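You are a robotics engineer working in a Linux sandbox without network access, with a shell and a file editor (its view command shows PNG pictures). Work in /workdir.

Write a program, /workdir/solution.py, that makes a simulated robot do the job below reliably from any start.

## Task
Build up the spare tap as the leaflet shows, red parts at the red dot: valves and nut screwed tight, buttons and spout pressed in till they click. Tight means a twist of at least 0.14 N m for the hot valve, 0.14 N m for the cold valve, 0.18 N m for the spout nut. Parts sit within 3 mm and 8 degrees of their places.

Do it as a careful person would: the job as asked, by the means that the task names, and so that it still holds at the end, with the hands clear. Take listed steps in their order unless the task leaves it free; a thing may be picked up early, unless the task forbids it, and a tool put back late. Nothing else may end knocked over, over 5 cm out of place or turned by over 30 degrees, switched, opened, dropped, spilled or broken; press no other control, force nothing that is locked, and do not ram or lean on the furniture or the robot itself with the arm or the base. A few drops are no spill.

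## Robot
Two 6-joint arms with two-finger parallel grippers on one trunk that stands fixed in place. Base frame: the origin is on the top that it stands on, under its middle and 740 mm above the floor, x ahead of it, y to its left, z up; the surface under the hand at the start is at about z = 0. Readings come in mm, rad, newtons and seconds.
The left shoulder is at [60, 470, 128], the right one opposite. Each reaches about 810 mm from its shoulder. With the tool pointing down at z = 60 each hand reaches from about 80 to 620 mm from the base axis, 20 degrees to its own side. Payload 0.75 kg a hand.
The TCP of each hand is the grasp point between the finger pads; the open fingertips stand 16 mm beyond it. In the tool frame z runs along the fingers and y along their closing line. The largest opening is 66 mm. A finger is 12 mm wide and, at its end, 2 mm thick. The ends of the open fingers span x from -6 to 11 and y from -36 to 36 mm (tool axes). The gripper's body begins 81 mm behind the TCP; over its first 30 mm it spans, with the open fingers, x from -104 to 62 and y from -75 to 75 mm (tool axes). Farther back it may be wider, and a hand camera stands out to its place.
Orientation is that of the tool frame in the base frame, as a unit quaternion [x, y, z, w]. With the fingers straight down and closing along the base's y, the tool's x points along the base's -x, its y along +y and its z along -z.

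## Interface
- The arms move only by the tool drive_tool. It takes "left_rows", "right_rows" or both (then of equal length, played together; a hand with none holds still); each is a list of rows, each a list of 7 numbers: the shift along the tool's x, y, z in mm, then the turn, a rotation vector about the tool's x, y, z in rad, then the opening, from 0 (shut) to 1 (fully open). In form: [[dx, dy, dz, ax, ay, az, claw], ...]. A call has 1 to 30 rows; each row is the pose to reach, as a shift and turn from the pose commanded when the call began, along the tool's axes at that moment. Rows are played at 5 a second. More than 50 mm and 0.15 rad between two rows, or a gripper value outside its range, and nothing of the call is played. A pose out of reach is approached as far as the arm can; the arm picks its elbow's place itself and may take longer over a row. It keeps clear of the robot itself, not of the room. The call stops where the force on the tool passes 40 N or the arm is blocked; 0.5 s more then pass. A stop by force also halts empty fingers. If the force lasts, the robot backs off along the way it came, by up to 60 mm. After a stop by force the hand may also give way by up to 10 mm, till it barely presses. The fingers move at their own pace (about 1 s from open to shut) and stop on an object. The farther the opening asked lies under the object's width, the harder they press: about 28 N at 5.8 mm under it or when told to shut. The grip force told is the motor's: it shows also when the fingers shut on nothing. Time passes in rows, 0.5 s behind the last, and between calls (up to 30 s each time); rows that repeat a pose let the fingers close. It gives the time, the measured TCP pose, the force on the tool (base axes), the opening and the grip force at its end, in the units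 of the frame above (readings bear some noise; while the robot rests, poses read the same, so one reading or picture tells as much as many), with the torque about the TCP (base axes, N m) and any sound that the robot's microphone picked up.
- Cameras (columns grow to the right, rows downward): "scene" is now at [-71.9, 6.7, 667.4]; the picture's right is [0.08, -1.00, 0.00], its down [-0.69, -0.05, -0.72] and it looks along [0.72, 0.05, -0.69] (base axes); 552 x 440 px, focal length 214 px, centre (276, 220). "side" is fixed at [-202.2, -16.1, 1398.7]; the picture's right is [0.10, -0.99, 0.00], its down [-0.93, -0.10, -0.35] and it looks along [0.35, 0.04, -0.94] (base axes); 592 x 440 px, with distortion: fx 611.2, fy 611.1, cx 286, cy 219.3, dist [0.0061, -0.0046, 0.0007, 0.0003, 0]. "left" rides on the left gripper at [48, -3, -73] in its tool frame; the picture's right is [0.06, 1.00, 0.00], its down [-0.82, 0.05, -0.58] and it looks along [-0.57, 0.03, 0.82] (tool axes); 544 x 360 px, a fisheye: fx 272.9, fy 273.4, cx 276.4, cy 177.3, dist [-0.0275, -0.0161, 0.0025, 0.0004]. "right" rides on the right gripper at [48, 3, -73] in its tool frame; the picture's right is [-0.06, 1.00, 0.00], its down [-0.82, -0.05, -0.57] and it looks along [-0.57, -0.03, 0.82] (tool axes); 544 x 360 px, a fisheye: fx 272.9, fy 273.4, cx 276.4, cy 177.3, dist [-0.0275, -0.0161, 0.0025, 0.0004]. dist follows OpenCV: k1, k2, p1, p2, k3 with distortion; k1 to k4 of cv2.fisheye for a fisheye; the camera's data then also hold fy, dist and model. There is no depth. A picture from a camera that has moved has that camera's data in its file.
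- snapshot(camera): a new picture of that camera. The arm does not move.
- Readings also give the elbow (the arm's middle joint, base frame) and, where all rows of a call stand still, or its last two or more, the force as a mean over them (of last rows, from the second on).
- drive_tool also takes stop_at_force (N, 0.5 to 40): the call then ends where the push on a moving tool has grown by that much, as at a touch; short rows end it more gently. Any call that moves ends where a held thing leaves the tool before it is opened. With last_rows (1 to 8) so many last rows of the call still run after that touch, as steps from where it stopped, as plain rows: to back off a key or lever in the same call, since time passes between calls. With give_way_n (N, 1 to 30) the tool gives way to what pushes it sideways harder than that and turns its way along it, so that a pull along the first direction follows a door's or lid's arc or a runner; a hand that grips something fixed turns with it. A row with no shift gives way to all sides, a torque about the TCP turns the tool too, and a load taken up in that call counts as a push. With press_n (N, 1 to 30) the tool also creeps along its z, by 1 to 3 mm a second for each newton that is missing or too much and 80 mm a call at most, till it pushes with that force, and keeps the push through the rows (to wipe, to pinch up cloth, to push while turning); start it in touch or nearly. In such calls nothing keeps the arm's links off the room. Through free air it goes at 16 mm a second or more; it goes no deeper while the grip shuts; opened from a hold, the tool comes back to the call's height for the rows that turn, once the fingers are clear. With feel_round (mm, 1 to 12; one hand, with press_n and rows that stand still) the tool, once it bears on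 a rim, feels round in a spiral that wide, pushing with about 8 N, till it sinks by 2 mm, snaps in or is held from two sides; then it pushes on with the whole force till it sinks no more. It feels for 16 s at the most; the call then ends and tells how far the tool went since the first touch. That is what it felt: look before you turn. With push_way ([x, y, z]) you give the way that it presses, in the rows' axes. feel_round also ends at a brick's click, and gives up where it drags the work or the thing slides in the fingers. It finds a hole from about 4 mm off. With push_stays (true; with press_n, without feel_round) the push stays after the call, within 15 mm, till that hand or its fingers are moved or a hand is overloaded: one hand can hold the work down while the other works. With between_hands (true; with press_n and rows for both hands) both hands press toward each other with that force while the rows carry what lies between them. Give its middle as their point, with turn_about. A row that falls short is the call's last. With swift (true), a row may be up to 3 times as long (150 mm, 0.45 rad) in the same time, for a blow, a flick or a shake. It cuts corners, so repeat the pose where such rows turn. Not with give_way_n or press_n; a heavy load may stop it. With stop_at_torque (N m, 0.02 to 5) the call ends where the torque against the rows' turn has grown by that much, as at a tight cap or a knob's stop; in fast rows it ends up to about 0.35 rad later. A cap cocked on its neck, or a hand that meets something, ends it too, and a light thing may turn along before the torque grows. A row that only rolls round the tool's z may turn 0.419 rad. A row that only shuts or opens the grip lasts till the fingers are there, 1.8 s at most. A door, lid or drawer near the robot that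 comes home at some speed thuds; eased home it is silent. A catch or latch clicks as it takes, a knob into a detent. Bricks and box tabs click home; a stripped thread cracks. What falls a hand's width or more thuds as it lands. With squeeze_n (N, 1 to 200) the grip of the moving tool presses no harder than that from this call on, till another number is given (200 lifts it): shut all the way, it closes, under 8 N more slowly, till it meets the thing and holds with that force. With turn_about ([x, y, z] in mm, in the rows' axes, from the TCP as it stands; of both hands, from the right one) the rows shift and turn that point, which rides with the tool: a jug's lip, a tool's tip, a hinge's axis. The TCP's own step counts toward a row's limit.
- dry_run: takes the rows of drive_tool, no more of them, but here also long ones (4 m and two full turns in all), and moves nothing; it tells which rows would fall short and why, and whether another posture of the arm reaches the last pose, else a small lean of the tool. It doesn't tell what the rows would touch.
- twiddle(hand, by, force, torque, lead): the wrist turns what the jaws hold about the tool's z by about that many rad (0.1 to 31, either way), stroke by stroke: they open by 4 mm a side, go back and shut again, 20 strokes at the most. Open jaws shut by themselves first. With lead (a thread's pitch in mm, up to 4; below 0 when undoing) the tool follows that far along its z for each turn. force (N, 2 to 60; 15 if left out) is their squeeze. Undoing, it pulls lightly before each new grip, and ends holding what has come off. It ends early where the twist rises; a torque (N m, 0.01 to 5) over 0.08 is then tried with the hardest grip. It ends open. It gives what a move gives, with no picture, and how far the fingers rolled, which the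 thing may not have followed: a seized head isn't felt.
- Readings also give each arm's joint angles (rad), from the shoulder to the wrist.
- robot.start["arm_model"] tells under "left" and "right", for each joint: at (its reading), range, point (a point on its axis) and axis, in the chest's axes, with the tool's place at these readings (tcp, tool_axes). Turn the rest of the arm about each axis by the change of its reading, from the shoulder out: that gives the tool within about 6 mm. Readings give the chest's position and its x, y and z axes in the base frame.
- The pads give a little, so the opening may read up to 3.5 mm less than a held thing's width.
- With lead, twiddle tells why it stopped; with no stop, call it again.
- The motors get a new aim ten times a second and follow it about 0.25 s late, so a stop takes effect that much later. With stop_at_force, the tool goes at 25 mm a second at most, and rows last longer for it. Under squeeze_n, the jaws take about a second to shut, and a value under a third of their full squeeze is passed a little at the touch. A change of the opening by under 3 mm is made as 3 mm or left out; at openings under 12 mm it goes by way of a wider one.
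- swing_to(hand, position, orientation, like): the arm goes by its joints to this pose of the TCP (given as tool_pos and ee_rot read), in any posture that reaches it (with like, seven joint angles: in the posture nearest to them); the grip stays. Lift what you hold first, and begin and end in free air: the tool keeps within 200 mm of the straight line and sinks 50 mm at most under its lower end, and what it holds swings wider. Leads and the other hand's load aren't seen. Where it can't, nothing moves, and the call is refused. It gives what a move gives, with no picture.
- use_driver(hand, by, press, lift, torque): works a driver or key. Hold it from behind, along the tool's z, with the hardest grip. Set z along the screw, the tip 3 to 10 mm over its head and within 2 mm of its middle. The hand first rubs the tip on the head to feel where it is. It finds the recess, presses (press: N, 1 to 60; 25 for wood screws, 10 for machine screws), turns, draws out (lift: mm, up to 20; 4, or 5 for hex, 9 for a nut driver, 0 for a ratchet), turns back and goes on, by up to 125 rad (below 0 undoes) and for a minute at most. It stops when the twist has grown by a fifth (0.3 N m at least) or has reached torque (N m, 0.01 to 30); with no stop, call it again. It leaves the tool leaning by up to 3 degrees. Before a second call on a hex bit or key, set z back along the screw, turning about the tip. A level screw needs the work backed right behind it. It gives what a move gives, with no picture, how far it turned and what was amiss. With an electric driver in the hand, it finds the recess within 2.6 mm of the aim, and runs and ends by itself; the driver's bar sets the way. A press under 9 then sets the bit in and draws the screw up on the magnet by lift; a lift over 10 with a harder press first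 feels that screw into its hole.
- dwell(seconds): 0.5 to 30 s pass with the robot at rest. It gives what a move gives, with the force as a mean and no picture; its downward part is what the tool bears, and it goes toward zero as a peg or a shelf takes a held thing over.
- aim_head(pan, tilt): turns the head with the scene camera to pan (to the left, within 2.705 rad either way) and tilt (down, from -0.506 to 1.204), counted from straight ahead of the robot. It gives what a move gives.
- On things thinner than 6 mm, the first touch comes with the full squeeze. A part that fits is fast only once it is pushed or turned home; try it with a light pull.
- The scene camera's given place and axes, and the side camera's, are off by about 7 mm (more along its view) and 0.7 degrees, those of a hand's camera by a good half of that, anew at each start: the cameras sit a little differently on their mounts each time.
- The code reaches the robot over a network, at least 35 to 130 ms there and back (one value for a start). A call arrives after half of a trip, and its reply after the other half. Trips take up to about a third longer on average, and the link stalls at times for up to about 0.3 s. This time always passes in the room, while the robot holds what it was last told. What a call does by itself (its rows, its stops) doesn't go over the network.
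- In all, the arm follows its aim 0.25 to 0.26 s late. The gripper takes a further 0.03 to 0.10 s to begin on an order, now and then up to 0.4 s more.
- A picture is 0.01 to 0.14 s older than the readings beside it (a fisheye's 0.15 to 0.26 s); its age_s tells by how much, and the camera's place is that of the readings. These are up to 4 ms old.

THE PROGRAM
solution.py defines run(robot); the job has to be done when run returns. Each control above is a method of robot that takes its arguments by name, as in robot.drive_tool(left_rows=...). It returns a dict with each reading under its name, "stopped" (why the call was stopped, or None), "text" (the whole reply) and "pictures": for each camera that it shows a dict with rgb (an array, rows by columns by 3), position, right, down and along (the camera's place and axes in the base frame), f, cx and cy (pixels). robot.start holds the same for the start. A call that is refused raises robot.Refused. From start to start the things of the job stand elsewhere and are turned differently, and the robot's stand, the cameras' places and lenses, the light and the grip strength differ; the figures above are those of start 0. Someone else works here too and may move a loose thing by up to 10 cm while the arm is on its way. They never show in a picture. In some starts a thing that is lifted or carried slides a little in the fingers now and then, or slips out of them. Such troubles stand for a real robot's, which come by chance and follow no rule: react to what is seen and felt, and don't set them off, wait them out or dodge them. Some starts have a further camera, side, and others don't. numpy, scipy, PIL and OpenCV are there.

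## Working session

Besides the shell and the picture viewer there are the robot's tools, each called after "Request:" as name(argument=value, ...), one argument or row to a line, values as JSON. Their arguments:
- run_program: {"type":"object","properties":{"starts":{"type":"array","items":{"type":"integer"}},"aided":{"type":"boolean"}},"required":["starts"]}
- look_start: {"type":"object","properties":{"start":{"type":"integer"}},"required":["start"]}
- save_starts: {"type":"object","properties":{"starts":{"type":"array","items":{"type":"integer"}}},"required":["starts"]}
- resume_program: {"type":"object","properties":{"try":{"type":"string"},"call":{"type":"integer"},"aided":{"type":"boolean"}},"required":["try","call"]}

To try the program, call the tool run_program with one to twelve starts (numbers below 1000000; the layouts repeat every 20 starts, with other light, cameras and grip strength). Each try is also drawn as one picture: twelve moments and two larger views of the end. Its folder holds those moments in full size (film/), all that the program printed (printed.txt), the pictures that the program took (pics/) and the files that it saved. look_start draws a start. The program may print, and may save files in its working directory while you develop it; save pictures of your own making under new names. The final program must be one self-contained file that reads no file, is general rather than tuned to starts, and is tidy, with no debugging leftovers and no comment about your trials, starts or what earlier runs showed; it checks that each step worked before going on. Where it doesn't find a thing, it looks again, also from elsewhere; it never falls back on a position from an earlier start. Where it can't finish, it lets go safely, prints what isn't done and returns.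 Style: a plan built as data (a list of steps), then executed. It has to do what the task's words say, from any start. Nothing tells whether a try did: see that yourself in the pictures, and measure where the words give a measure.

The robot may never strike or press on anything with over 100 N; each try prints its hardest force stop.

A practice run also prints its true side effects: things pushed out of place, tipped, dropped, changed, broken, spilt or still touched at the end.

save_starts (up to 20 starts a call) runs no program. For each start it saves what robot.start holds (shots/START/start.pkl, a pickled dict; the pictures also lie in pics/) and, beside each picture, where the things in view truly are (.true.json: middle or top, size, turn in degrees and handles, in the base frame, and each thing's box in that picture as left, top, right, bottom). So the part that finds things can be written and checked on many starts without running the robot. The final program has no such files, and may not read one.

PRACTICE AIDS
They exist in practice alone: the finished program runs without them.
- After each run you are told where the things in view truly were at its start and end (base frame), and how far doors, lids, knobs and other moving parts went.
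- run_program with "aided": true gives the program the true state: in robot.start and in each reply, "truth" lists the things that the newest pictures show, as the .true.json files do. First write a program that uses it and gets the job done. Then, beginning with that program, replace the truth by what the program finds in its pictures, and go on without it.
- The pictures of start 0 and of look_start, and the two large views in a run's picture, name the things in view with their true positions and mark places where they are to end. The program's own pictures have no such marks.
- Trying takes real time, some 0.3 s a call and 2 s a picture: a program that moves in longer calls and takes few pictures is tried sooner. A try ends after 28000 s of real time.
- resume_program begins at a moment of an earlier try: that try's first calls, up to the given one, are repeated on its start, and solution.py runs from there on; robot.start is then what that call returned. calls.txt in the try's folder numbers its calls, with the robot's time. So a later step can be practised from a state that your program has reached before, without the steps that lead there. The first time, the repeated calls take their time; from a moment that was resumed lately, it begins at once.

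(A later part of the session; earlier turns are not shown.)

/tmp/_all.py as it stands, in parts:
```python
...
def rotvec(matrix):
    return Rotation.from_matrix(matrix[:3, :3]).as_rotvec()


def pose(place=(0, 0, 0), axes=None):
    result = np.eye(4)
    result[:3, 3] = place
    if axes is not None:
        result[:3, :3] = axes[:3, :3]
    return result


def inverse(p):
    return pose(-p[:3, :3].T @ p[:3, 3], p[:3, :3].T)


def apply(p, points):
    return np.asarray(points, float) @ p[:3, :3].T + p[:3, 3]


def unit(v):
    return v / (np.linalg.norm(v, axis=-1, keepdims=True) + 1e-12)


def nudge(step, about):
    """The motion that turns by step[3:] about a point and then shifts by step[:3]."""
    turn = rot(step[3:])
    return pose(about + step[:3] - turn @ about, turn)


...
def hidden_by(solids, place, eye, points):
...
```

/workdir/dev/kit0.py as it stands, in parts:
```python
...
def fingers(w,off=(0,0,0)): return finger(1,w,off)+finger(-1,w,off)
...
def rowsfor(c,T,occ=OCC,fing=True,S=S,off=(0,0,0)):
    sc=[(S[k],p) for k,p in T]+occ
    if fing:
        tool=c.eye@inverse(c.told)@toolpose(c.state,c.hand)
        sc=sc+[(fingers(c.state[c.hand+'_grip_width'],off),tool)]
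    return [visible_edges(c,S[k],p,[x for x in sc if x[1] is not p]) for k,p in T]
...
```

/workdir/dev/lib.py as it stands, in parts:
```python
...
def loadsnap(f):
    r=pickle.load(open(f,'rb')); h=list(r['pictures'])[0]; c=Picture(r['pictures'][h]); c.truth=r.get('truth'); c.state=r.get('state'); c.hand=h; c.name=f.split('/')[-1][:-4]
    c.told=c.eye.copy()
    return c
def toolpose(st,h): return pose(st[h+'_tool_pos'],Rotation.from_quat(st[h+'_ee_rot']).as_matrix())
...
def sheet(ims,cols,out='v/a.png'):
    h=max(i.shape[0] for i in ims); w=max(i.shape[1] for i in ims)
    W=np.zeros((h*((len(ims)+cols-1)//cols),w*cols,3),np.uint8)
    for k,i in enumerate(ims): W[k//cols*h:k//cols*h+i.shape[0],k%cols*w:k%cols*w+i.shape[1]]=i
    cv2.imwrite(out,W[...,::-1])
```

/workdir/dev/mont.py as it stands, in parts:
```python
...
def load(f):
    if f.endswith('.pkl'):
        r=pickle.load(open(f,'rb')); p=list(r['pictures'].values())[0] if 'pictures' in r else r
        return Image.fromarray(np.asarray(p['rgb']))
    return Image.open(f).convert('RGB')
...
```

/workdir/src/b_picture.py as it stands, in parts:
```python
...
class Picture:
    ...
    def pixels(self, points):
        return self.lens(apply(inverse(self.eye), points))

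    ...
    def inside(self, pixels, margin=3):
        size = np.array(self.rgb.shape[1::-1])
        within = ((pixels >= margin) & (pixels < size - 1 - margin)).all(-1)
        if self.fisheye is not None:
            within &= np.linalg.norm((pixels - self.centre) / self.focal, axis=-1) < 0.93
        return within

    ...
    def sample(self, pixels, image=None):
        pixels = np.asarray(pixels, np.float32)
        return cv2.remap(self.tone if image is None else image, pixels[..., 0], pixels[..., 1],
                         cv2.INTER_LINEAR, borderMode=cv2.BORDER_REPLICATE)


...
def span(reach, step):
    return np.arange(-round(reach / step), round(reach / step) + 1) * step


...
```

View /workdir/v/a.png

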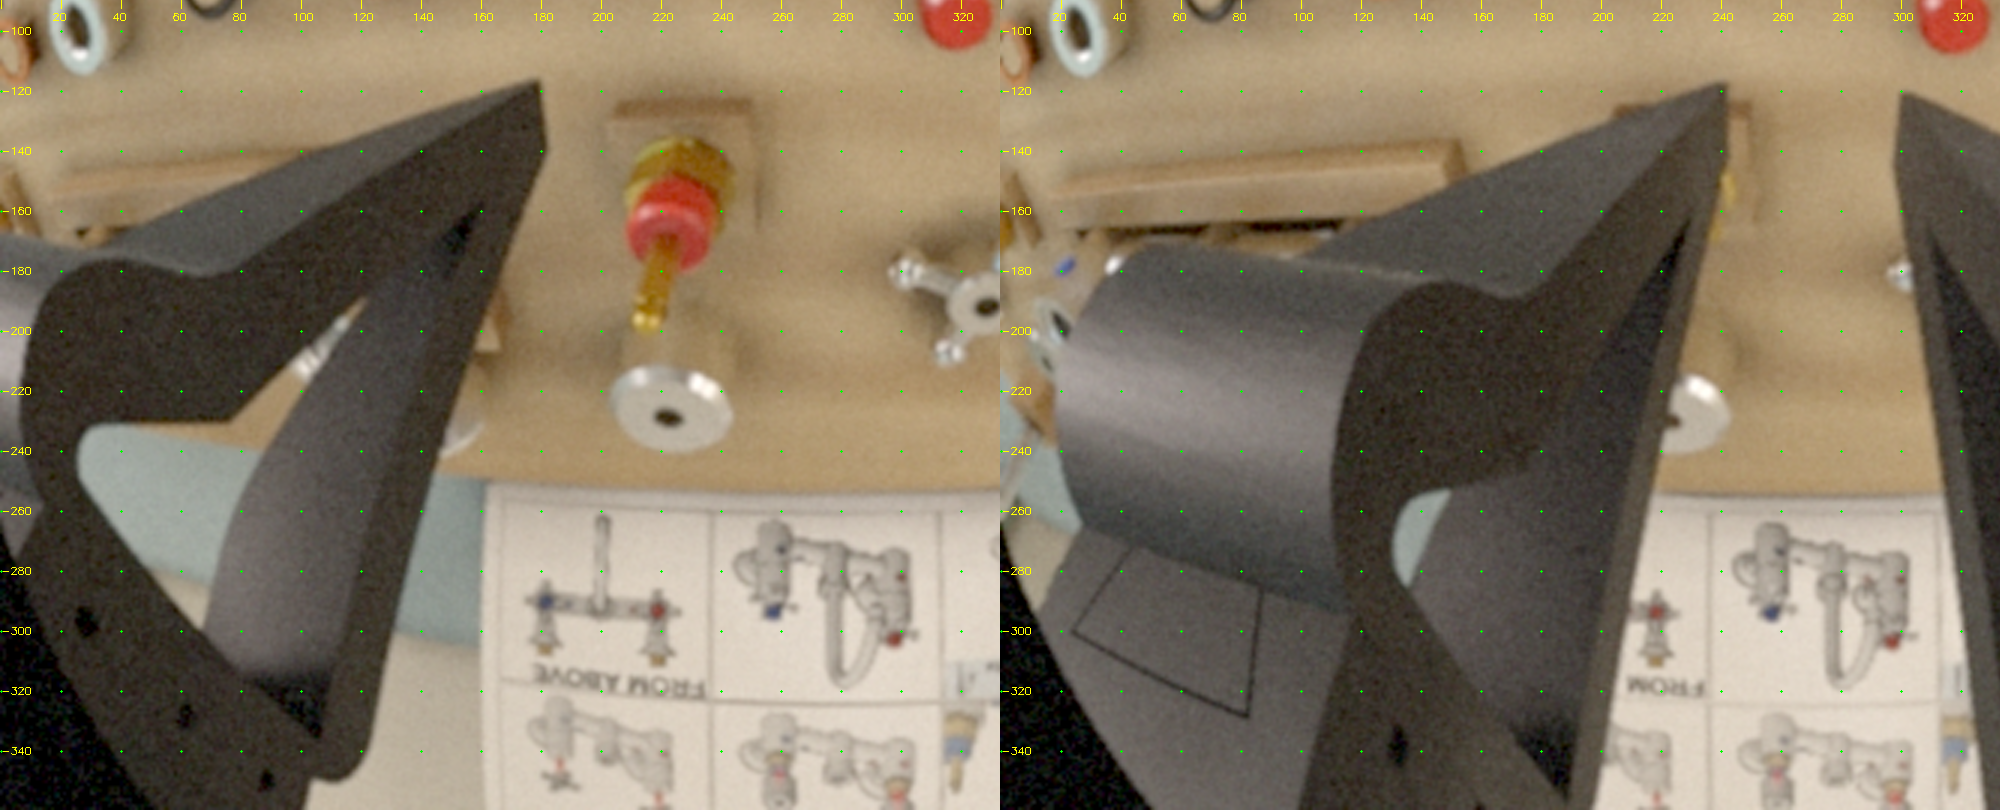

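```bash
cd /workdir; rm dev/runs dev/v; python3 dev/kit0.py
```

```text
s006_left_yaw 0.43 405 dp [-2.22  0.94 -1.18] rot [-0.51 -2.78 -3.53] sd [0.87 0.53 0.43] [0.12 0.24 0.06] 0.3s
s007_left_yaw 0.48 316 dp [ 0.97 -3.09 -1.34] rot [-0.81 -2.85 -3.54] sd [0.78 0.5  0.55] [0.11 0.21 0.07] 0.2s
s008_left_yaw 0.46 438 dp [ 1.76 -7.35 -0.54] rot [-1.31 -2.54 -3.45] sd [0.74 0.4  0.54] [0.1  0.18 0.06] 0.3s
s009_left_yaw 0.46 328 dp [ -0.13 -11.24   1.27] rot [-1.49 -1.95 -3.51] sd [0.99 0.73 0.73] [0.18 0.23 0.1 ] 0.2s
s010_left_yaw 0.46 438 dp [ 1.8  -7.54 -0.43] rot [-1.27 -2.51 -3.45] sd [0.75 0.4  0.53] [0.1  0.18 0.06] 0.2s
s011_left_yaw 0.49 326 dp [ 1.34 -2.89 -1.18] rot [-0.82 -2.77 -3.58] sd [0.79 0.48 0.55] [0.1  0.21 0.07] 0.2s
s012_left_yaw 0.43 403 dp [-2.39  0.69 -1.08] rot [-0.51 -2.86 -3.52] sd [0.89 0.52 0.42] [0.12 0.25 0.06] 0.2s
s013_left_yaw 0.47 315 dp [-7.39 -0.57 -2.52] rot [ 0.31 -2.57 -3.43] sd [0.82 0.89 0.9 ] [0.26 0.21 0.1 ] 0.2s
s014_left_yaw 0.47 356 dp [-10.55  -2.33   0.76] rot [-0.   -1.89 -3.51] sd [0.82 0.57 0.69] [0.16 0.19 0.1 ] 0.2s
s015_left_yaw 0.48 321 dp [-11.51  -6.15   2.14] rot [-0.27 -1.52 -3.84] sd [0.88 0.74 0.67] [0.2  0.2  0.11] 0.2s
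s004_left_port 0.44 132 dp [ 0.67  1.53 -2.54] rot [-0.01 -1.58 -3.8 ] sd [0.93 0.98 1.34] [0.3  0.39 0.3 ] 0.2s
s005_left_port 0.49 134 dp [-1.4   2.   -0.77] rot [-0.79 -2.51 -3.72] sd [1.23 0.99 1.18] [0.28 0.4  0.33] 0.2s
s006_left_port 0.53 117 dp [-3.74  0.03 -1.39] rot [-0.18 -3.25 -3.78] sd [1.16 1.23 1.63] [0.42 0.4  0.41] 0.2s
s007_left_port 0.46 236 dp [ 2.41 -4.45 -1.53] rot [-1.15 -2.77 -3.69] sd [0.71 0.41 0.3 ] [0.11 0.19 0.07] 0.2s
s008_left_port 0.49 287 dp [-9.5  -0.61 -0.99] rot [ 0.19 -2.52 -3.66] sd [0.82 0.4  0.4 ] [0.14 0.19 0.13] 0.2s
s009_left_mid 0.52 67 dp [-1.73  0.97 -0.71] rot [-0.55 -1.89 -3.41] sd [2.93 3.68 1.7 ] [0.55 1.27 0.29] 0.2s
s010_left_mid 0.55 138 dp [-4.81  0.67 -3.39] rot [-0.26 -3.42 -3.05] sd [0.87 2.27 0.5 ] [0.37 0.32 0.17] 0.2s
s011_left_mid 0.45 307 dp [-1.05 -0.65 -2.34] rot [-0.44 -1.22 -3.81] sd [1.34 0.27 0.19] [0.12 0.87 0.07] 0.2s
s012_left_body 0.49 341 dp [-2.51  0.61 -2.7 ] rot [-0.77 -2.78 -4.05] sd [0.38 0.35 0.16] [0.2  0.25 0.07] 0.2s
s013_left_wash 0.47 353 dp [-2.34  0.27 -2.55] rot [-0.8  -2.6  -4.14] sd [0.25 0.32 0.29] [0.15 0.16 0.08] 0.2s
s014_left_wash 0.44 293 dp [-2.32  0.08 -3.9 ] rot [-1.2  -2.81 -4.24] sd [0.27 0.56 0.57] [0.25 0.21 0.12] 0.2s
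s015_left_wash 0.48 405 dp [-2.3   0.22 -2.74] rot [-0.67 -2.75 -4.13] sd [0.25 0.33 0.21] [0.17 0.16 0.07] 0.2s
s016_left_seal 0.44 338 dp [-2.01 -0.35 -2.51] rot [-0.69 -2.18 -3.86] sd [0.96 0.26 0.53] [0.1  0.59 0.07] 0.2s
s017_left_seal 0.51 118 dp [-4.46  1.19 -4.46] rot [-1.54 -3.76 -4.41] sd [1.38 1.36 2.24] [0.55 1.16 0.33] 0.2s
s018_left_nut 0.43 294 dp [-3.21  0.28 -2.27] rot [-0.78 -2.47 -3.76] sd [0.36 0.29 0.29] [0.11 0.22 0.07] 0.2s
s019_left_nut 0.41 207 dp [-4.12 -0.86 -2.05] rot [-0.44 -2.63 -3.65] sd [0.52 0.82 0.64] [0.33 0.28 0.15] 0.2s
s020_left_nut 0.47 316 dp [-0.92 -0.09 -2.2 ] rot [-0.55 -1.09 -3.64] sd [0.65 0.3  0.17] [0.14 0.41 0.07] 0.2s
s021_left_jump 0.46 374 dp [-1.74 -0.06 -1.62] rot [-0.4  -2.68 -4.21] sd [0.32 0.33 0.35] [0.13 0.15 0.08] 0.2s
s022_left_jump 0.44 306 dp [-1.67 -0.41 -3.53] rot [-0.63 -2.68 -4.41] sd [0.24 0.52 0.58] [0.23 0.18 0.13] 0.2s
s023_left_but 0.47 327 dp [-0.05 -0.06 -1.65] rot [ 0.38 -2.47 -4.43] sd [0.21 0.32 0.26] [0.12 0.1  0.1 ] 0.2s
s024_left_but 0.44 333 dp [ 0.65 -0.22 -1.68] rot [ 0.03 -2.44 -4.44] sd [0.18 0.37 0.26] [0.12 0.1  0.1 ] 0.2s
s025_left_valve 0.52 228 dp [ 2.42  0.28 -1.3 ] rot [ 0.15 -1.74 -3.99] sd [0.48 0.45 0.55] [0.17 0.19 0.13] 0.2s
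s026_left_valve 0.46 263 dp [-2.23 -0.2  -3.21] rot [ 0.46 -3.27 -4.29] sd [0.27 0.25 0.36] [0.14 0.14 0.1 ] 0.2s
s027_left_valve 0.43 445 dp [-0.93 -0.06 -1.91] rot [-0.08 -2.47 -4.36] sd [0.18 0.21 0.18] [0.1  0.11 0.07] 0.2s
s028_left_head 0.50 160 dp [-0.78  0.06 -0.54] rot [ 0.74 -2.42 -3.55] sd [0.28 0.5  0.26] [0.21 0.14 0.18] 0.2s
s029_left_head 0.53 191 dp [-0.59  0.54 -2.3 ] rot [ 1.17 -3.19 -4.01] sd [0.3  0.29 0.24] [0.14 0.18 0.11] 0.2s
s030_left_head 0.45 207 dp [-0.22  0.27 -2.41] rot [ 0.62 -2.85 -4.31] sd [0.21 0.33 0.33] [0.18 0.14 0.1 ] 0.2s
s031_left_shroud 0.54 207 dp [-1.74 -0.04 -4.18] rot [ 0.44 -3.64 -3.59] sd [0.39 0.45 0.47] [0.2  0.22 0.17] 0.2s
s032_left_shroud 0.57 140 dp [-2.26  0.22 -3.99] rot [ 0.79 -3.72 -3.62] sd [0.44 0.35 0.45] [0.19 0.26 0.25] 0.2s
s033_left_shroud 0.27 253 dp [ 3.45 -0.84 -0.93] rot [-2.06  0.91 -0.49] sd [0.35 0.28 0.27] [0.15 0.17 0.1 ] 0.2s
s034_left_body 0.39 140 dp [ 1.63  2.94 -0.75] rot [-8.5  -2.69 -0.19] sd [0.4  0.26 0.35] [0.19 0.27 0.12] 0.2s
```

```bash
cd /workdir; cat > dev/kin0.py <<'EOF'
from lib import *
st0=pickle.load(open('shots/0/start.pkl','rb'))
M=st0['arm_model']['left']
def chain(q):
    T=pose(st0['chest position']); ax=[];pt=[]
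    for j in range(7):
        a=np.array(M['axis'][j]); p=np.array(M['point'][j])
        if not a.any(): continue
        a=unit(a)
        ax.append(T[:3,:3]@a); pt.append(apply(T,p))
        T=T@nudge(np.r_[0,0,0,a*(q[j]-M['at'][j])],p)
    return np.array(ax),np.array(pt),T@pose(M['tcp'],np.array(M['tool_axes']).T)
if __name__=='__main__':
    E=pickle.load(open('dev/eyes0.pkl','rb'))[:-2]
    A=[];b=[]
    for f,eye in E:
        c=loadsnap(f); ax,pt,T=chain(c.state['left_joint angles']); tp=toolpose(c.state,'left')
        d=inverse(T)@tp
        if len(A)%6==0: print('fk',d[:3,3],np.degrees(rotvec(d)))
        e=c.told[:3,3]; w=eye@inverse(c.told); y=np.r_[eye[:3,3]-e,rotvec(w)*150]
        J=[np.r_[np.cross(a,e-p),a*150] for a,p in zip(ax,pt)]
        J+=[np.r_[tp[:3,k],0,0,0] for k in range(3)]+[np.r_[0,0,0,tp[:3,k]*150] for k in range(3)]
        A.append(np.array(J).T); b.append(y)
    A=np.array(A);b=np.array(b)
    sd=np.r_[[.05]*6,[4]*3,[.01]*3]
    A2=A.reshape(-1,A.shape[-1]); x=np.linalg.solve(A2.T@A2/0.5**2+np.diag(1/sd**2),A2.T@b.ravel()/0.5**2)
    print(np.degrees(x[:6]),x[6:9],np.degrees(x[9:]))
    res=b-A@x; res[:,3:]*=57.3/150
    for (f,_),r in zip(E,res): print(f[-20:],r)
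    print(res.std(0))
EOF
python3 dev/kin0.py
```

```text
fk [-0.54  0.33 -0.01] [-0.08 -0.04 -0.06]
fk [-0.34  0.17  0.15] [-0.   -0.08 -0.06]
fk [-0.13  0.22  0.07] [-0.03 -0.05 -0.06]
fk [ 0.4   0.16 -0.67] [0.07 0.02 0.12]
fk [-0.65 -0.18 -0.89] [ 0.11 -0.01 -0.07]
fk [ 0.14  0.08 -0.34] [ 0.04 -0.01  0.06]
fk [ 0.14 -0.13 -0.09] [ 0.06 -0.02  0.06]
[ 1.17 -0.08 -0.32 -1.5  -1.11 -2.19] [-2.07  3.05  2.65] [-0.34 -0.71  0.08]
t0/s006_left_yaw.pkl [-0.08  0.36  0.86 -0.16 -0.06  0.03]
t0/s007_left_yaw.pkl [-0.19 -1.08  0.76  0.08 -0.07  0.02]
t0/s008_left_yaw.pkl [-0.41 -1.12  0.85  0.04 -0.08  0.11]
t0/s009_left_yaw.pkl [-0.39 -1.2   1.47 -0.01 -0.01  0.04]
t0/s010_left_yaw.pkl [-0.38 -1.3   0.96  0.08 -0.06  0.11]
t0/s011_left_yaw.pkl [ 0.14 -0.85  0.97  0.09 -0.01 -0.02]
t0/s012_left_yaw.pkl [-0.14  0.16  0.96 -0.15 -0.14  0.03]
t0/s013_left_yaw.pkl [-0.84 -0.87 -1.34  0.29 -0.23  0.12]
t0/s014_left_yaw.pkl [-0.87  0.33  0.68 -0.07 -0.1   0.05]
t0/s015_left_yaw.pkl [-1.26 -0.14  1.23 -0.1  -0.12 -0.29]
0/s004_left_port.pkl [ 2.82  1.95 -0.45  0.11  1.19 -0.1 ]
0/s005_left_port.pkl [ 0.73  2.58  1.32 -0.73  0.26 -0.04]
0/s006_left_port.pkl [-1.65  1.03  0.7  -0.22 -0.44 -0.2 ]
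0/s007_left_port.pkl [ 0.14  0.61  0.17 -0.24 -0.06 -0.  ]
0/s008_left_port.pkl [-1.14  1.34 -0.24 -0.15 -0.4   0.02]
t0/s009_left_mid.pkl [ 2.18  1.66  1.25 -0.28  0.85 -0.07]
t0/s010_left_mid.pkl [-0.78  1.8  -1.4  -0.08 -0.66  0.  ]
t0/s011_left_mid.pkl [ 2.84 -0.66 -0.45  0.03  1.42 -0.04]
0/s012_left_body.pkl [-0.2   0.4  -0.64 -0.37 -0.19 -0.  ]
0/s013_left_wash.pkl [-0.31 -0.42 -0.48 -0.28 -0.08 -0.02]
0/s014_left_wash.pkl [-0.03 -1.08 -1.87 -0.48 -0.41 -0.05]
0/s015_left_wash.pkl [-0.51 -0.11 -0.64 -0.28 -0.15 -0.04]
0/s016_left_seal.pkl [ 1.33 -0.95 -0.59 -0.09  0.36  0.1 ]
0/s017_left_seal.pkl [-0.86  0.11 -2.56 -0.78 -1.32 -0.38]
t0/s018_left_nut.pkl [ 1.63 -0.23 -0.51 -0.12  0.08 -0.09]
t0/s019_left_nut.pkl [ 0.94 -1.92 -0.32  0.36 -0.12  0.09]
t0/s020_left_nut.pkl [ 3.79 -0.21 -0.4  -0.    1.51 -0.06]
0/s021_left_jump.pkl [-1.12 -1.02  0.62  0.   -0.09 -0.08]
0/s022_left_jump.pkl [-0.65 -1.69 -1.37  0.01 -0.3  -0.11]
t0/s023_left_but.pkl [-1.51 -1.2   0.82  0.44  0.16 -0.14]
t0/s024_left_but.pkl [-0.58 -1.63  0.78  0.31  0.09 -0.08]
/s025_left_valve.pkl [ 2.43 -0.19  0.98  0.15  1.01 -0.05]
/s026_left_valve.pkl [-2.25 -0.49 -0.91  0.51 -0.56 -0.19]
/s027_left_valve.pkl [-0.88 -0.72  0.39  0.18  0.11 -0.1 ]
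0/s028_left_head.pkl [-2.7  -0.49  1.9   0.35  0.27  0.67]
0/s029_left_head.pkl [-2.55  0.42  0.11  0.66 -0.49  0.17]
0/s030_left_head.pkl [-2.12 -0.66  0.09  0.49 -0.2   0.  ]
s031_left_shroud.pkl [-1.66  0.47 -1.94  0.24 -0.87  0.38]
s032_left_shroud.pkl [-2.17  1.13 -1.79  0.46 -0.93  0.28]
[1.52 1.06 1.07 0.32 0.58 0.17]
```

```bash
cd /workdir; cat > dev/acc.py <<'EOF'
from kit0 import *
def accum(cs,place,rs,zs,occl=None,maxd=170,facing=None):
    """mean edge strength of circle (r,z)"""
    tot=np.zeros((len(zs),len(rs))); cnt=np.zeros_like(tot)
    a=np.arange(60)*2*np.pi/60; rad=np.c_[np.cos(a),np.sin(a),0*a]
    for c in cs:
        e=c.eye[:3,3]; mid=apply(place,[0,0,zs.mean()])
        if np.linalg.norm(e-mid)>maxd or not c.inside(c.pixels(mid)): continue
        P=apply(place,rs[None,:,None,None]*rad+zs[:,None,None,None]*Z)
        T=np.cross(Z,rad)@place[:3,:3].T
        u=c.pixels(P); t=unit(c.pixels(P+0.05*T)-u); n=t[...,::-1]*[1,-1]
        sh=u.shape[:-1]
        g=np.linalg.norm(c.sample((u+0.5*n).reshape(len(zs),-1,2))-c.sample((u-0.5*n).reshape(len(zs),-1,2)),axis=-1).reshape(sh)
        g2=np.linalg.norm(c.sample((u+0.5*t).reshape(len(zs),-1,2))-c.sample((u-0.5*t).reshape(len(zs),-1,2)),axis=-1).reshape(sh)
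        g=np.maximum(g-g2,0); g=g/(g+0.12)
        ok=c.inside(u)
        tool=c.eye@inverse(c.told)@toolpose(c.state,c.hand)
        ok&=~hidden_by(getattr(c,'fing',None) or fingers(c.state[c.hand+'_grip_width'],(0,-4,0)),getattr(c,'tool',tool),e,P.reshape(-1,3)).reshape(sh)
        tot+=(g*ok).sum(-1); cnt+=ok.sum(-1)
    return tot/(cnt+20)
def show(A,rs,zs,label,S=16):
    im=cv2.resize(A[::-1],None,fx=S*(rs[1]-rs[0]),fy=S*(zs[1]-zs[0]),interpolation=cv2.INTER_CUBIC)
    im=cv2.applyColorMap(np.clip(255*(im/A.max())**1.5,0,255).astype(np.uint8),cv2.COLORMAP_INFERNO)[...,::-1].copy()
    im=cv2.copyMakeBorder(im,16,16,30,6,cv2.BORDER_CONSTANT)
    dr=rs[1]-rs[0];dz=zs[1]-zs[0]
    for r in range(0,int(rs[-1])+1,2):
        if r<rs[0]: continue
        x=int(30+(r-rs[0]+dr/2)*S); cv2.putText(im,str(r),(x-6,im.shape[0]-4),0,0.35,(255,255,255))
        for z in range(int(np.ceil(zs[0]/2))*2,int(zs[-1])+1,2):
            y=int(16+(zs[-1]-z+dz/2)*S); cv2.circle(im,(x,y),1,(0,255,0),-1); cv2.putText(im,str(z),(2,y+3),0,0.35,(255,255,255))
    cv2.putText(im,label,(30,12),0,0.45,(255,255,0)); return im
def peaks(A,rs,zs,n=8):
    m=(A==maximum_filter(A,5)); i,j=np.nonzero(m); o=np.argsort(-A[i,j])[:n]
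    return [(round(float(rs[j[k]]),2),round(float(zs[i[k]]),2),round(float(A[i[k],j[k]]),2)) for k in o]
def loadall(fn='dev/eyes0.pkl'):
    cs=[]
    for f,eye in pickle.load(open(fn,'rb')):
        c=loadsnap(f); c.eye=eye; c.file=f; cs.append(c)
    return cs
if __name__=='__main__':
    cs=loadall()[:-2]
    # dots: triangulate the red blob, ports: search the axis
    rs=np.arange(8,22,0.5); zs=np.arange(76,92,1.0)
    for name,(x0,y0) in [('hot',(325,57)),('mid',(323,-20))]:
        best=[]
        for x in x0+span(4,1):
            for y in y0+span(3,1):
                A=accum(cs,pose([x,y,0]),rs,zs); best.append((A.max(),x,y,peaks(A,rs,zs,1)))
        print(name,sorted(best)[::-1][:5])
EOF
time python3 dev/acc.py
```

```text
hot [(np.float64(0.45141523115096555), np.int64(323), np.int64(55), [(10.0, 80.0, 0.45)]), (np.float64(0.44146021566083354), np.int64(324), np.int64(55), [(10.0, 79.0, 0.44)]), (np.float64(0.4265339282251173), np.int64(322), np.int64(55), [(10.0, 80.0, 0.43)]), (np.float64(0.4216925947713779), np.int64(325), np.int64(55), [(9.5, 79.0, 0.42)]), (np.float64(0.41895013316985097), np.int64(323), np.int64(56), [(10.0, 80.0, 0.42)])]
mid [(np.float64(0.37324567604367215), np.int64(323), np.int64(-20), [(9.0, 85.0, 0.37)]), (np.float64(0.3716562774658203), np.int64(322), np.int64(-20), [(9.0, 87.0, 0.37)]), (np.float64(0.36911346266273465), np.int64(324), np.int64(-19), [(10.0, 85.0, 0.37)]), (np.float64(0.36673834820430495), np.int64(323), np.int64(-21), [(9.0, 86.0, 0.37)]), (np.float64(0.35916686473671117), np.int64(322), np.int64(-21), [(9.0, 86.0, 0.36)])]
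real	0m31.142s
user	0m59.196s
sys	0m2.222s
```

```bash
cd /workdir; cat > dev/acc2.py <<'EOF'
from acc import *
cs=loadall(sys.argv[1] if len(sys.argv)>1 else 'dev/eyes0.pkl')
cs=cs[:39]
ims=[]
for name,(x,y),rm,(z0,z1) in [('hot',(323,55),25,(62,92)),('mid',(323,-20),20,(62,92)),('valve',(298,155),17,(34,64)),('valve',(298,155),12,(66,97)),('jumper',(223,140),12,(22,52)),('jumper',(223,140),8,(50,62)),('wash',(223,80),17,(26,42)),('seal',(223,15),16,(26,42)),('nut',(223,-55),21,(22,46)),('shroud',(368,145),22,(40,62)),('head',(338,240),14,(22,46)),('but',(253,225),12,(22,40))]:
    rs=np.arange(1,rm,0.25); zs=np.arange(z0,z1,0.25)
    A=accum(cs,pose([x,y,0]),rs,zs); print(name,peaks(A,rs,zs,6)); ims.append(show(A,rs,zs,name,13))
sheet(ims,6)
EOF
export OMP_NUM_THREADS=1 OPENBLAS_NUM_THREADS=1; time python3 dev/acc2.py
```

```text
hot [(10.25, 79.5, 0.46), (10.5, 78.75, 0.45), (19.25, 82.75, 0.36), (15.5, 82.75, 0.29), (14.5, 82.25, 0.29), (15.75, 80.5, 0.29)]
mid [(8.75, 85.5, 0.39), (9.75, 87.25, 0.36), (9.0, 83.5, 0.34), (7.75, 84.0, 0.33), (8.0, 87.75, 0.32), (13.75, 87.5, 0.31)]
valve [(10.25, 63.75, 0.37), (14.0, 37.25, 0.32), (10.0, 51.25, 0.32), (12.75, 53.25, 0.23), (10.25, 55.5, 0.23), (4.75, 45.75, 0.2)]
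valve [(1.75, 93.5, 0.28), (2.75, 95.75, 0.26), (3.0, 92.5, 0.25), (9.75, 66.0, 0.24), (8.5, 66.0, 0.24), (3.5, 66.0, 0.22)]
jumper [(9.5, 29.5, 0.41), (9.5, 26.0, 0.37), (3.75, 30.0, 0.3), (5.25, 22.25, 0.2), (3.75, 51.0, 0.19), (3.75, 49.25, 0.19)]
jumper [(4.0, 58.25, 0.42), (3.0, 59.5, 0.39), (1.5, 56.25, 0.22), (4.0, 53.5, 0.2), (3.75, 51.0, 0.19), (1.0, 53.75, 0.15)]
wash [(10.75, 36.5, 0.55), (9.5, 36.25, 0.54), (14.75, 36.5, 0.43), (14.0, 32.5, 0.31), (4.75, 40.5, 0.13), (4.0, 41.0, 0.13)]
seal [(12.5, 36.25, 0.61), (7.25, 37.5, 0.59), (8.5, 36.75, 0.56), (10.25, 39.5, 0.47), (3.5, 27.25, 0.17), (5.0, 26.75, 0.16)]
nut [(8.75, 41.25, 0.64), (10.5, 43.5, 0.49), (16.25, 43.25, 0.43), (18.0, 41.0, 0.39), (16.0, 25.75, 0.22), (12.5, 36.25, 0.21)]
shroud [(4.75, 58.5, 0.63), (19.25, 55.0, 0.45), (15.75, 58.75, 0.39), (1.0, 55.0, 0.21), (1.0, 61.5, 0.21), (15.75, 50.25, 0.17)]
head [(4.25, 42.5, 0.58), (10.75, 41.25, 0.37), (10.5, 42.5, 0.36), (11.5, 41.75, 0.36), (1.25, 45.75, 0.27), (1.75, 44.75, 0.26)]
but [(9.0, 34.75, 0.54), (9.0, 25.75, 0.39), (6.75, 37.25, 0.38), (9.5, 27.0, 0.38), (2.75, 28.0, 0.18), (1.0, 26.25, 0.16)]
real	0m30.345s
user	0m27.552s
sys	0m3.331s
```

View /workdir/v/a.png

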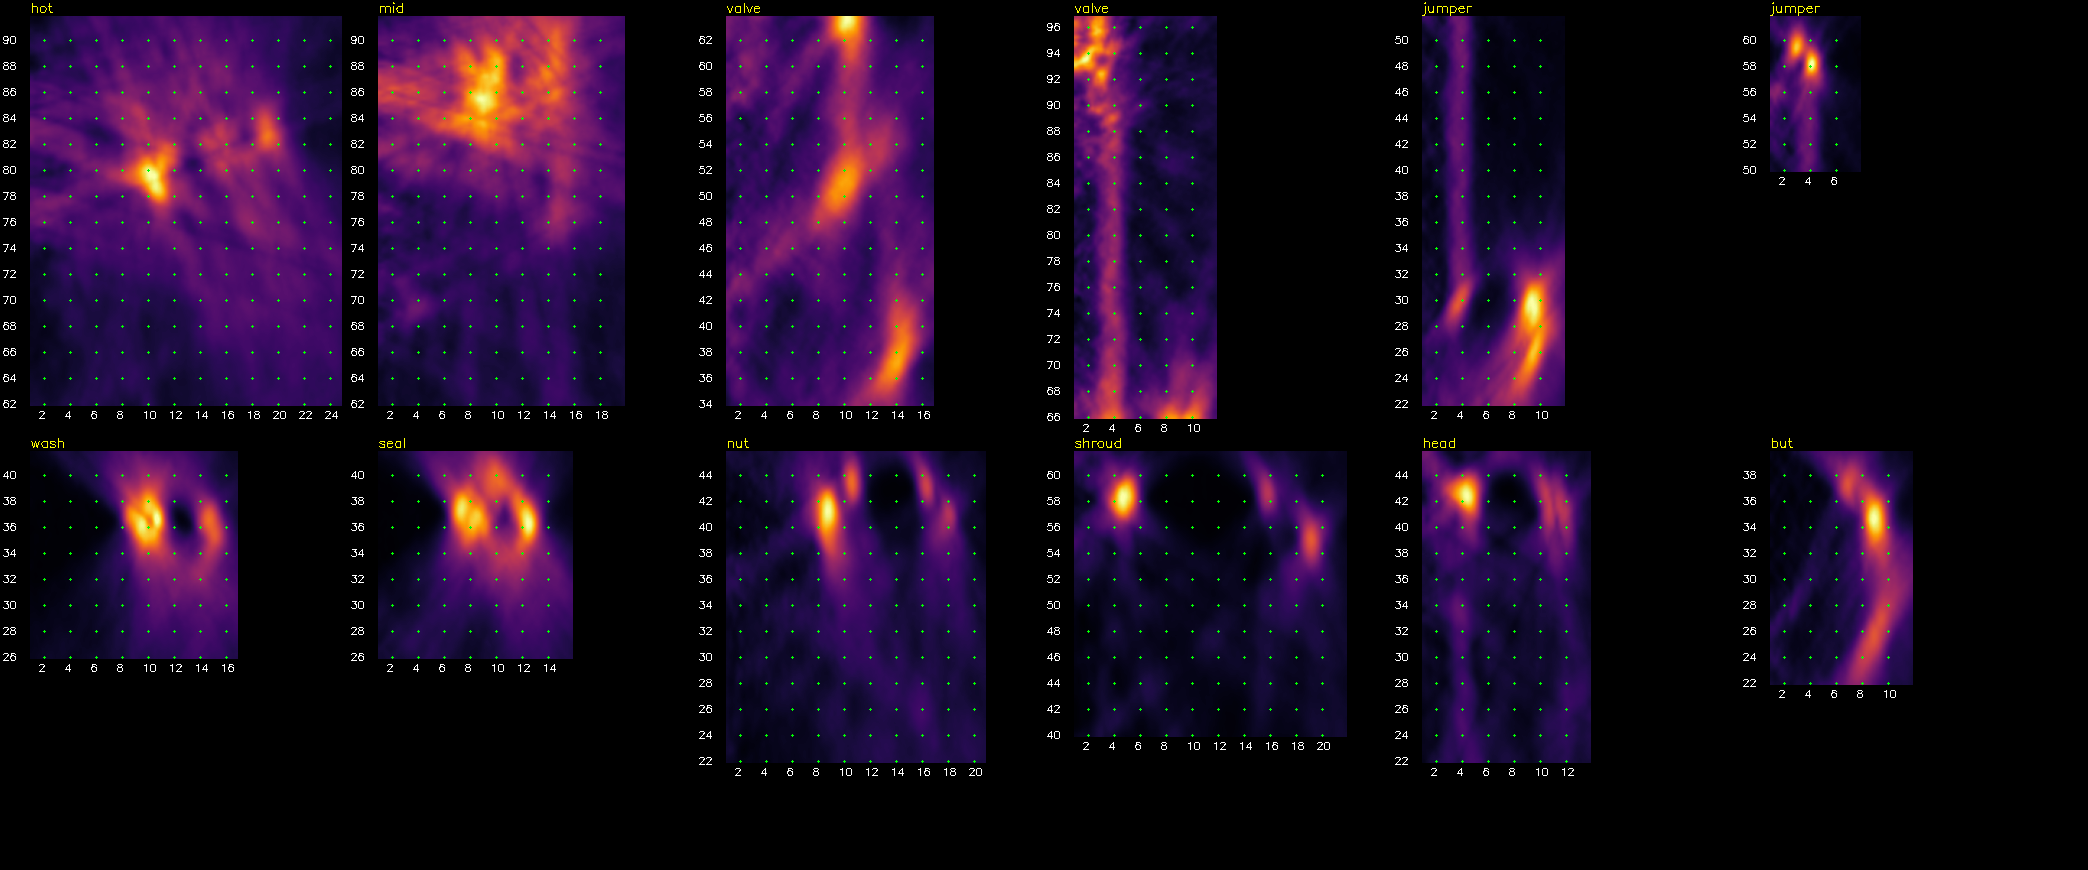

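```bash
cd /workdir; cat >> dev/lib.py <<'EOF'
def ortho(c,o,a,b,ra,rb,S=5,tick=10,label=''):
    """plane o + s*a + t*b ; s to the right, t upward"""
    s=np.arange(ra[0],ra[1],np.sign(ra[1]-ra[0])/S); t=np.arange(rb[1],rb[0],-np.sign(rb[1]-rb[0])/S)
    P=np.array(o,float)+s[None,:,None]*np.array(a)+t[:,None,None]*np.array(b)
    im=c.sample(c.pixels(P),(255*(c.rgb/255.)**0.75).astype(np.uint8)).copy()
    for i in range(-1000,1000,tick):
        if min(ra)<=i<max(ra):
            x=int(abs(i-ra[0])*S); cv2.putText(im,str(i),(x-10,im.shape[0]-4),0,0.35,(255,255,0))
            for j in range(-1000,1000,tick):
                if min(rb)<=j<max(rb):
                    y=int(abs(rb[1]-j)*S); cv2.circle(im,(x,y),1,(0,255,0),-1); cv2.putText(im,str(j),(2,y+3),0,0.35,(255,255,0))
    cv2.putText(im,label,(30,12),0,0.45,(255,255,0)); return im
EOF
cat > dev/t.py <<'EOF'
from acc import *
cs={c.name:c for c in loadall()}
print(list(cs)[10:])
ims=[ortho(cs['s012_left_body'],(0,0,24),Y,X,(120,-20),(270,350),label='z24'),
ortho(cs['s012_left_body'],(290,0,0),Y,Z,(120,-20),(15,95),label='x290'),
ortho(cs['s005_left_port'],(0,0,40),Y,X,(120,-20),(280,410),label='z40'),
ortho(cs['s006_left_port'],(0,0,48),Y,X,(120,-20),(280,410),label='z48'),
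ortho(cs['s012_left_body'],(304,0,0),Y,Z,(120,-20),(15,95),label='x304'),
ortho(cs['s027_left_valve'],(298,0,0),Y,Z,(195,115),(15,100),label='x298'),
]
sheet(ims,3)
EOF
python3 dev/t.py
```

```text
['s004_left_port', 's005_left_port', 's006_left_port', 's007_left_port', 's008_left_port', 's009_left_mid', 's010_left_mid', 's011_left_mid', 's012_left_body', 's013_left_wash', 's014_left_wash', 's015_left_wash', 's016_left_seal', 's017_left_seal', 's018_left_nut', 's019_left_nut', 's020_left_nut', 's021_left_jump', 's022_left_jump', 's023_left_but', 's024_left_but', 's025_left_valve', 's026_left_valve', 's027_left_valve', 's028_left_head', 's029_left_head', 's030_left_head', 's031_left_shroud', 's032_left_shroud', 's033_left_shroud', 's034_left_body']
```

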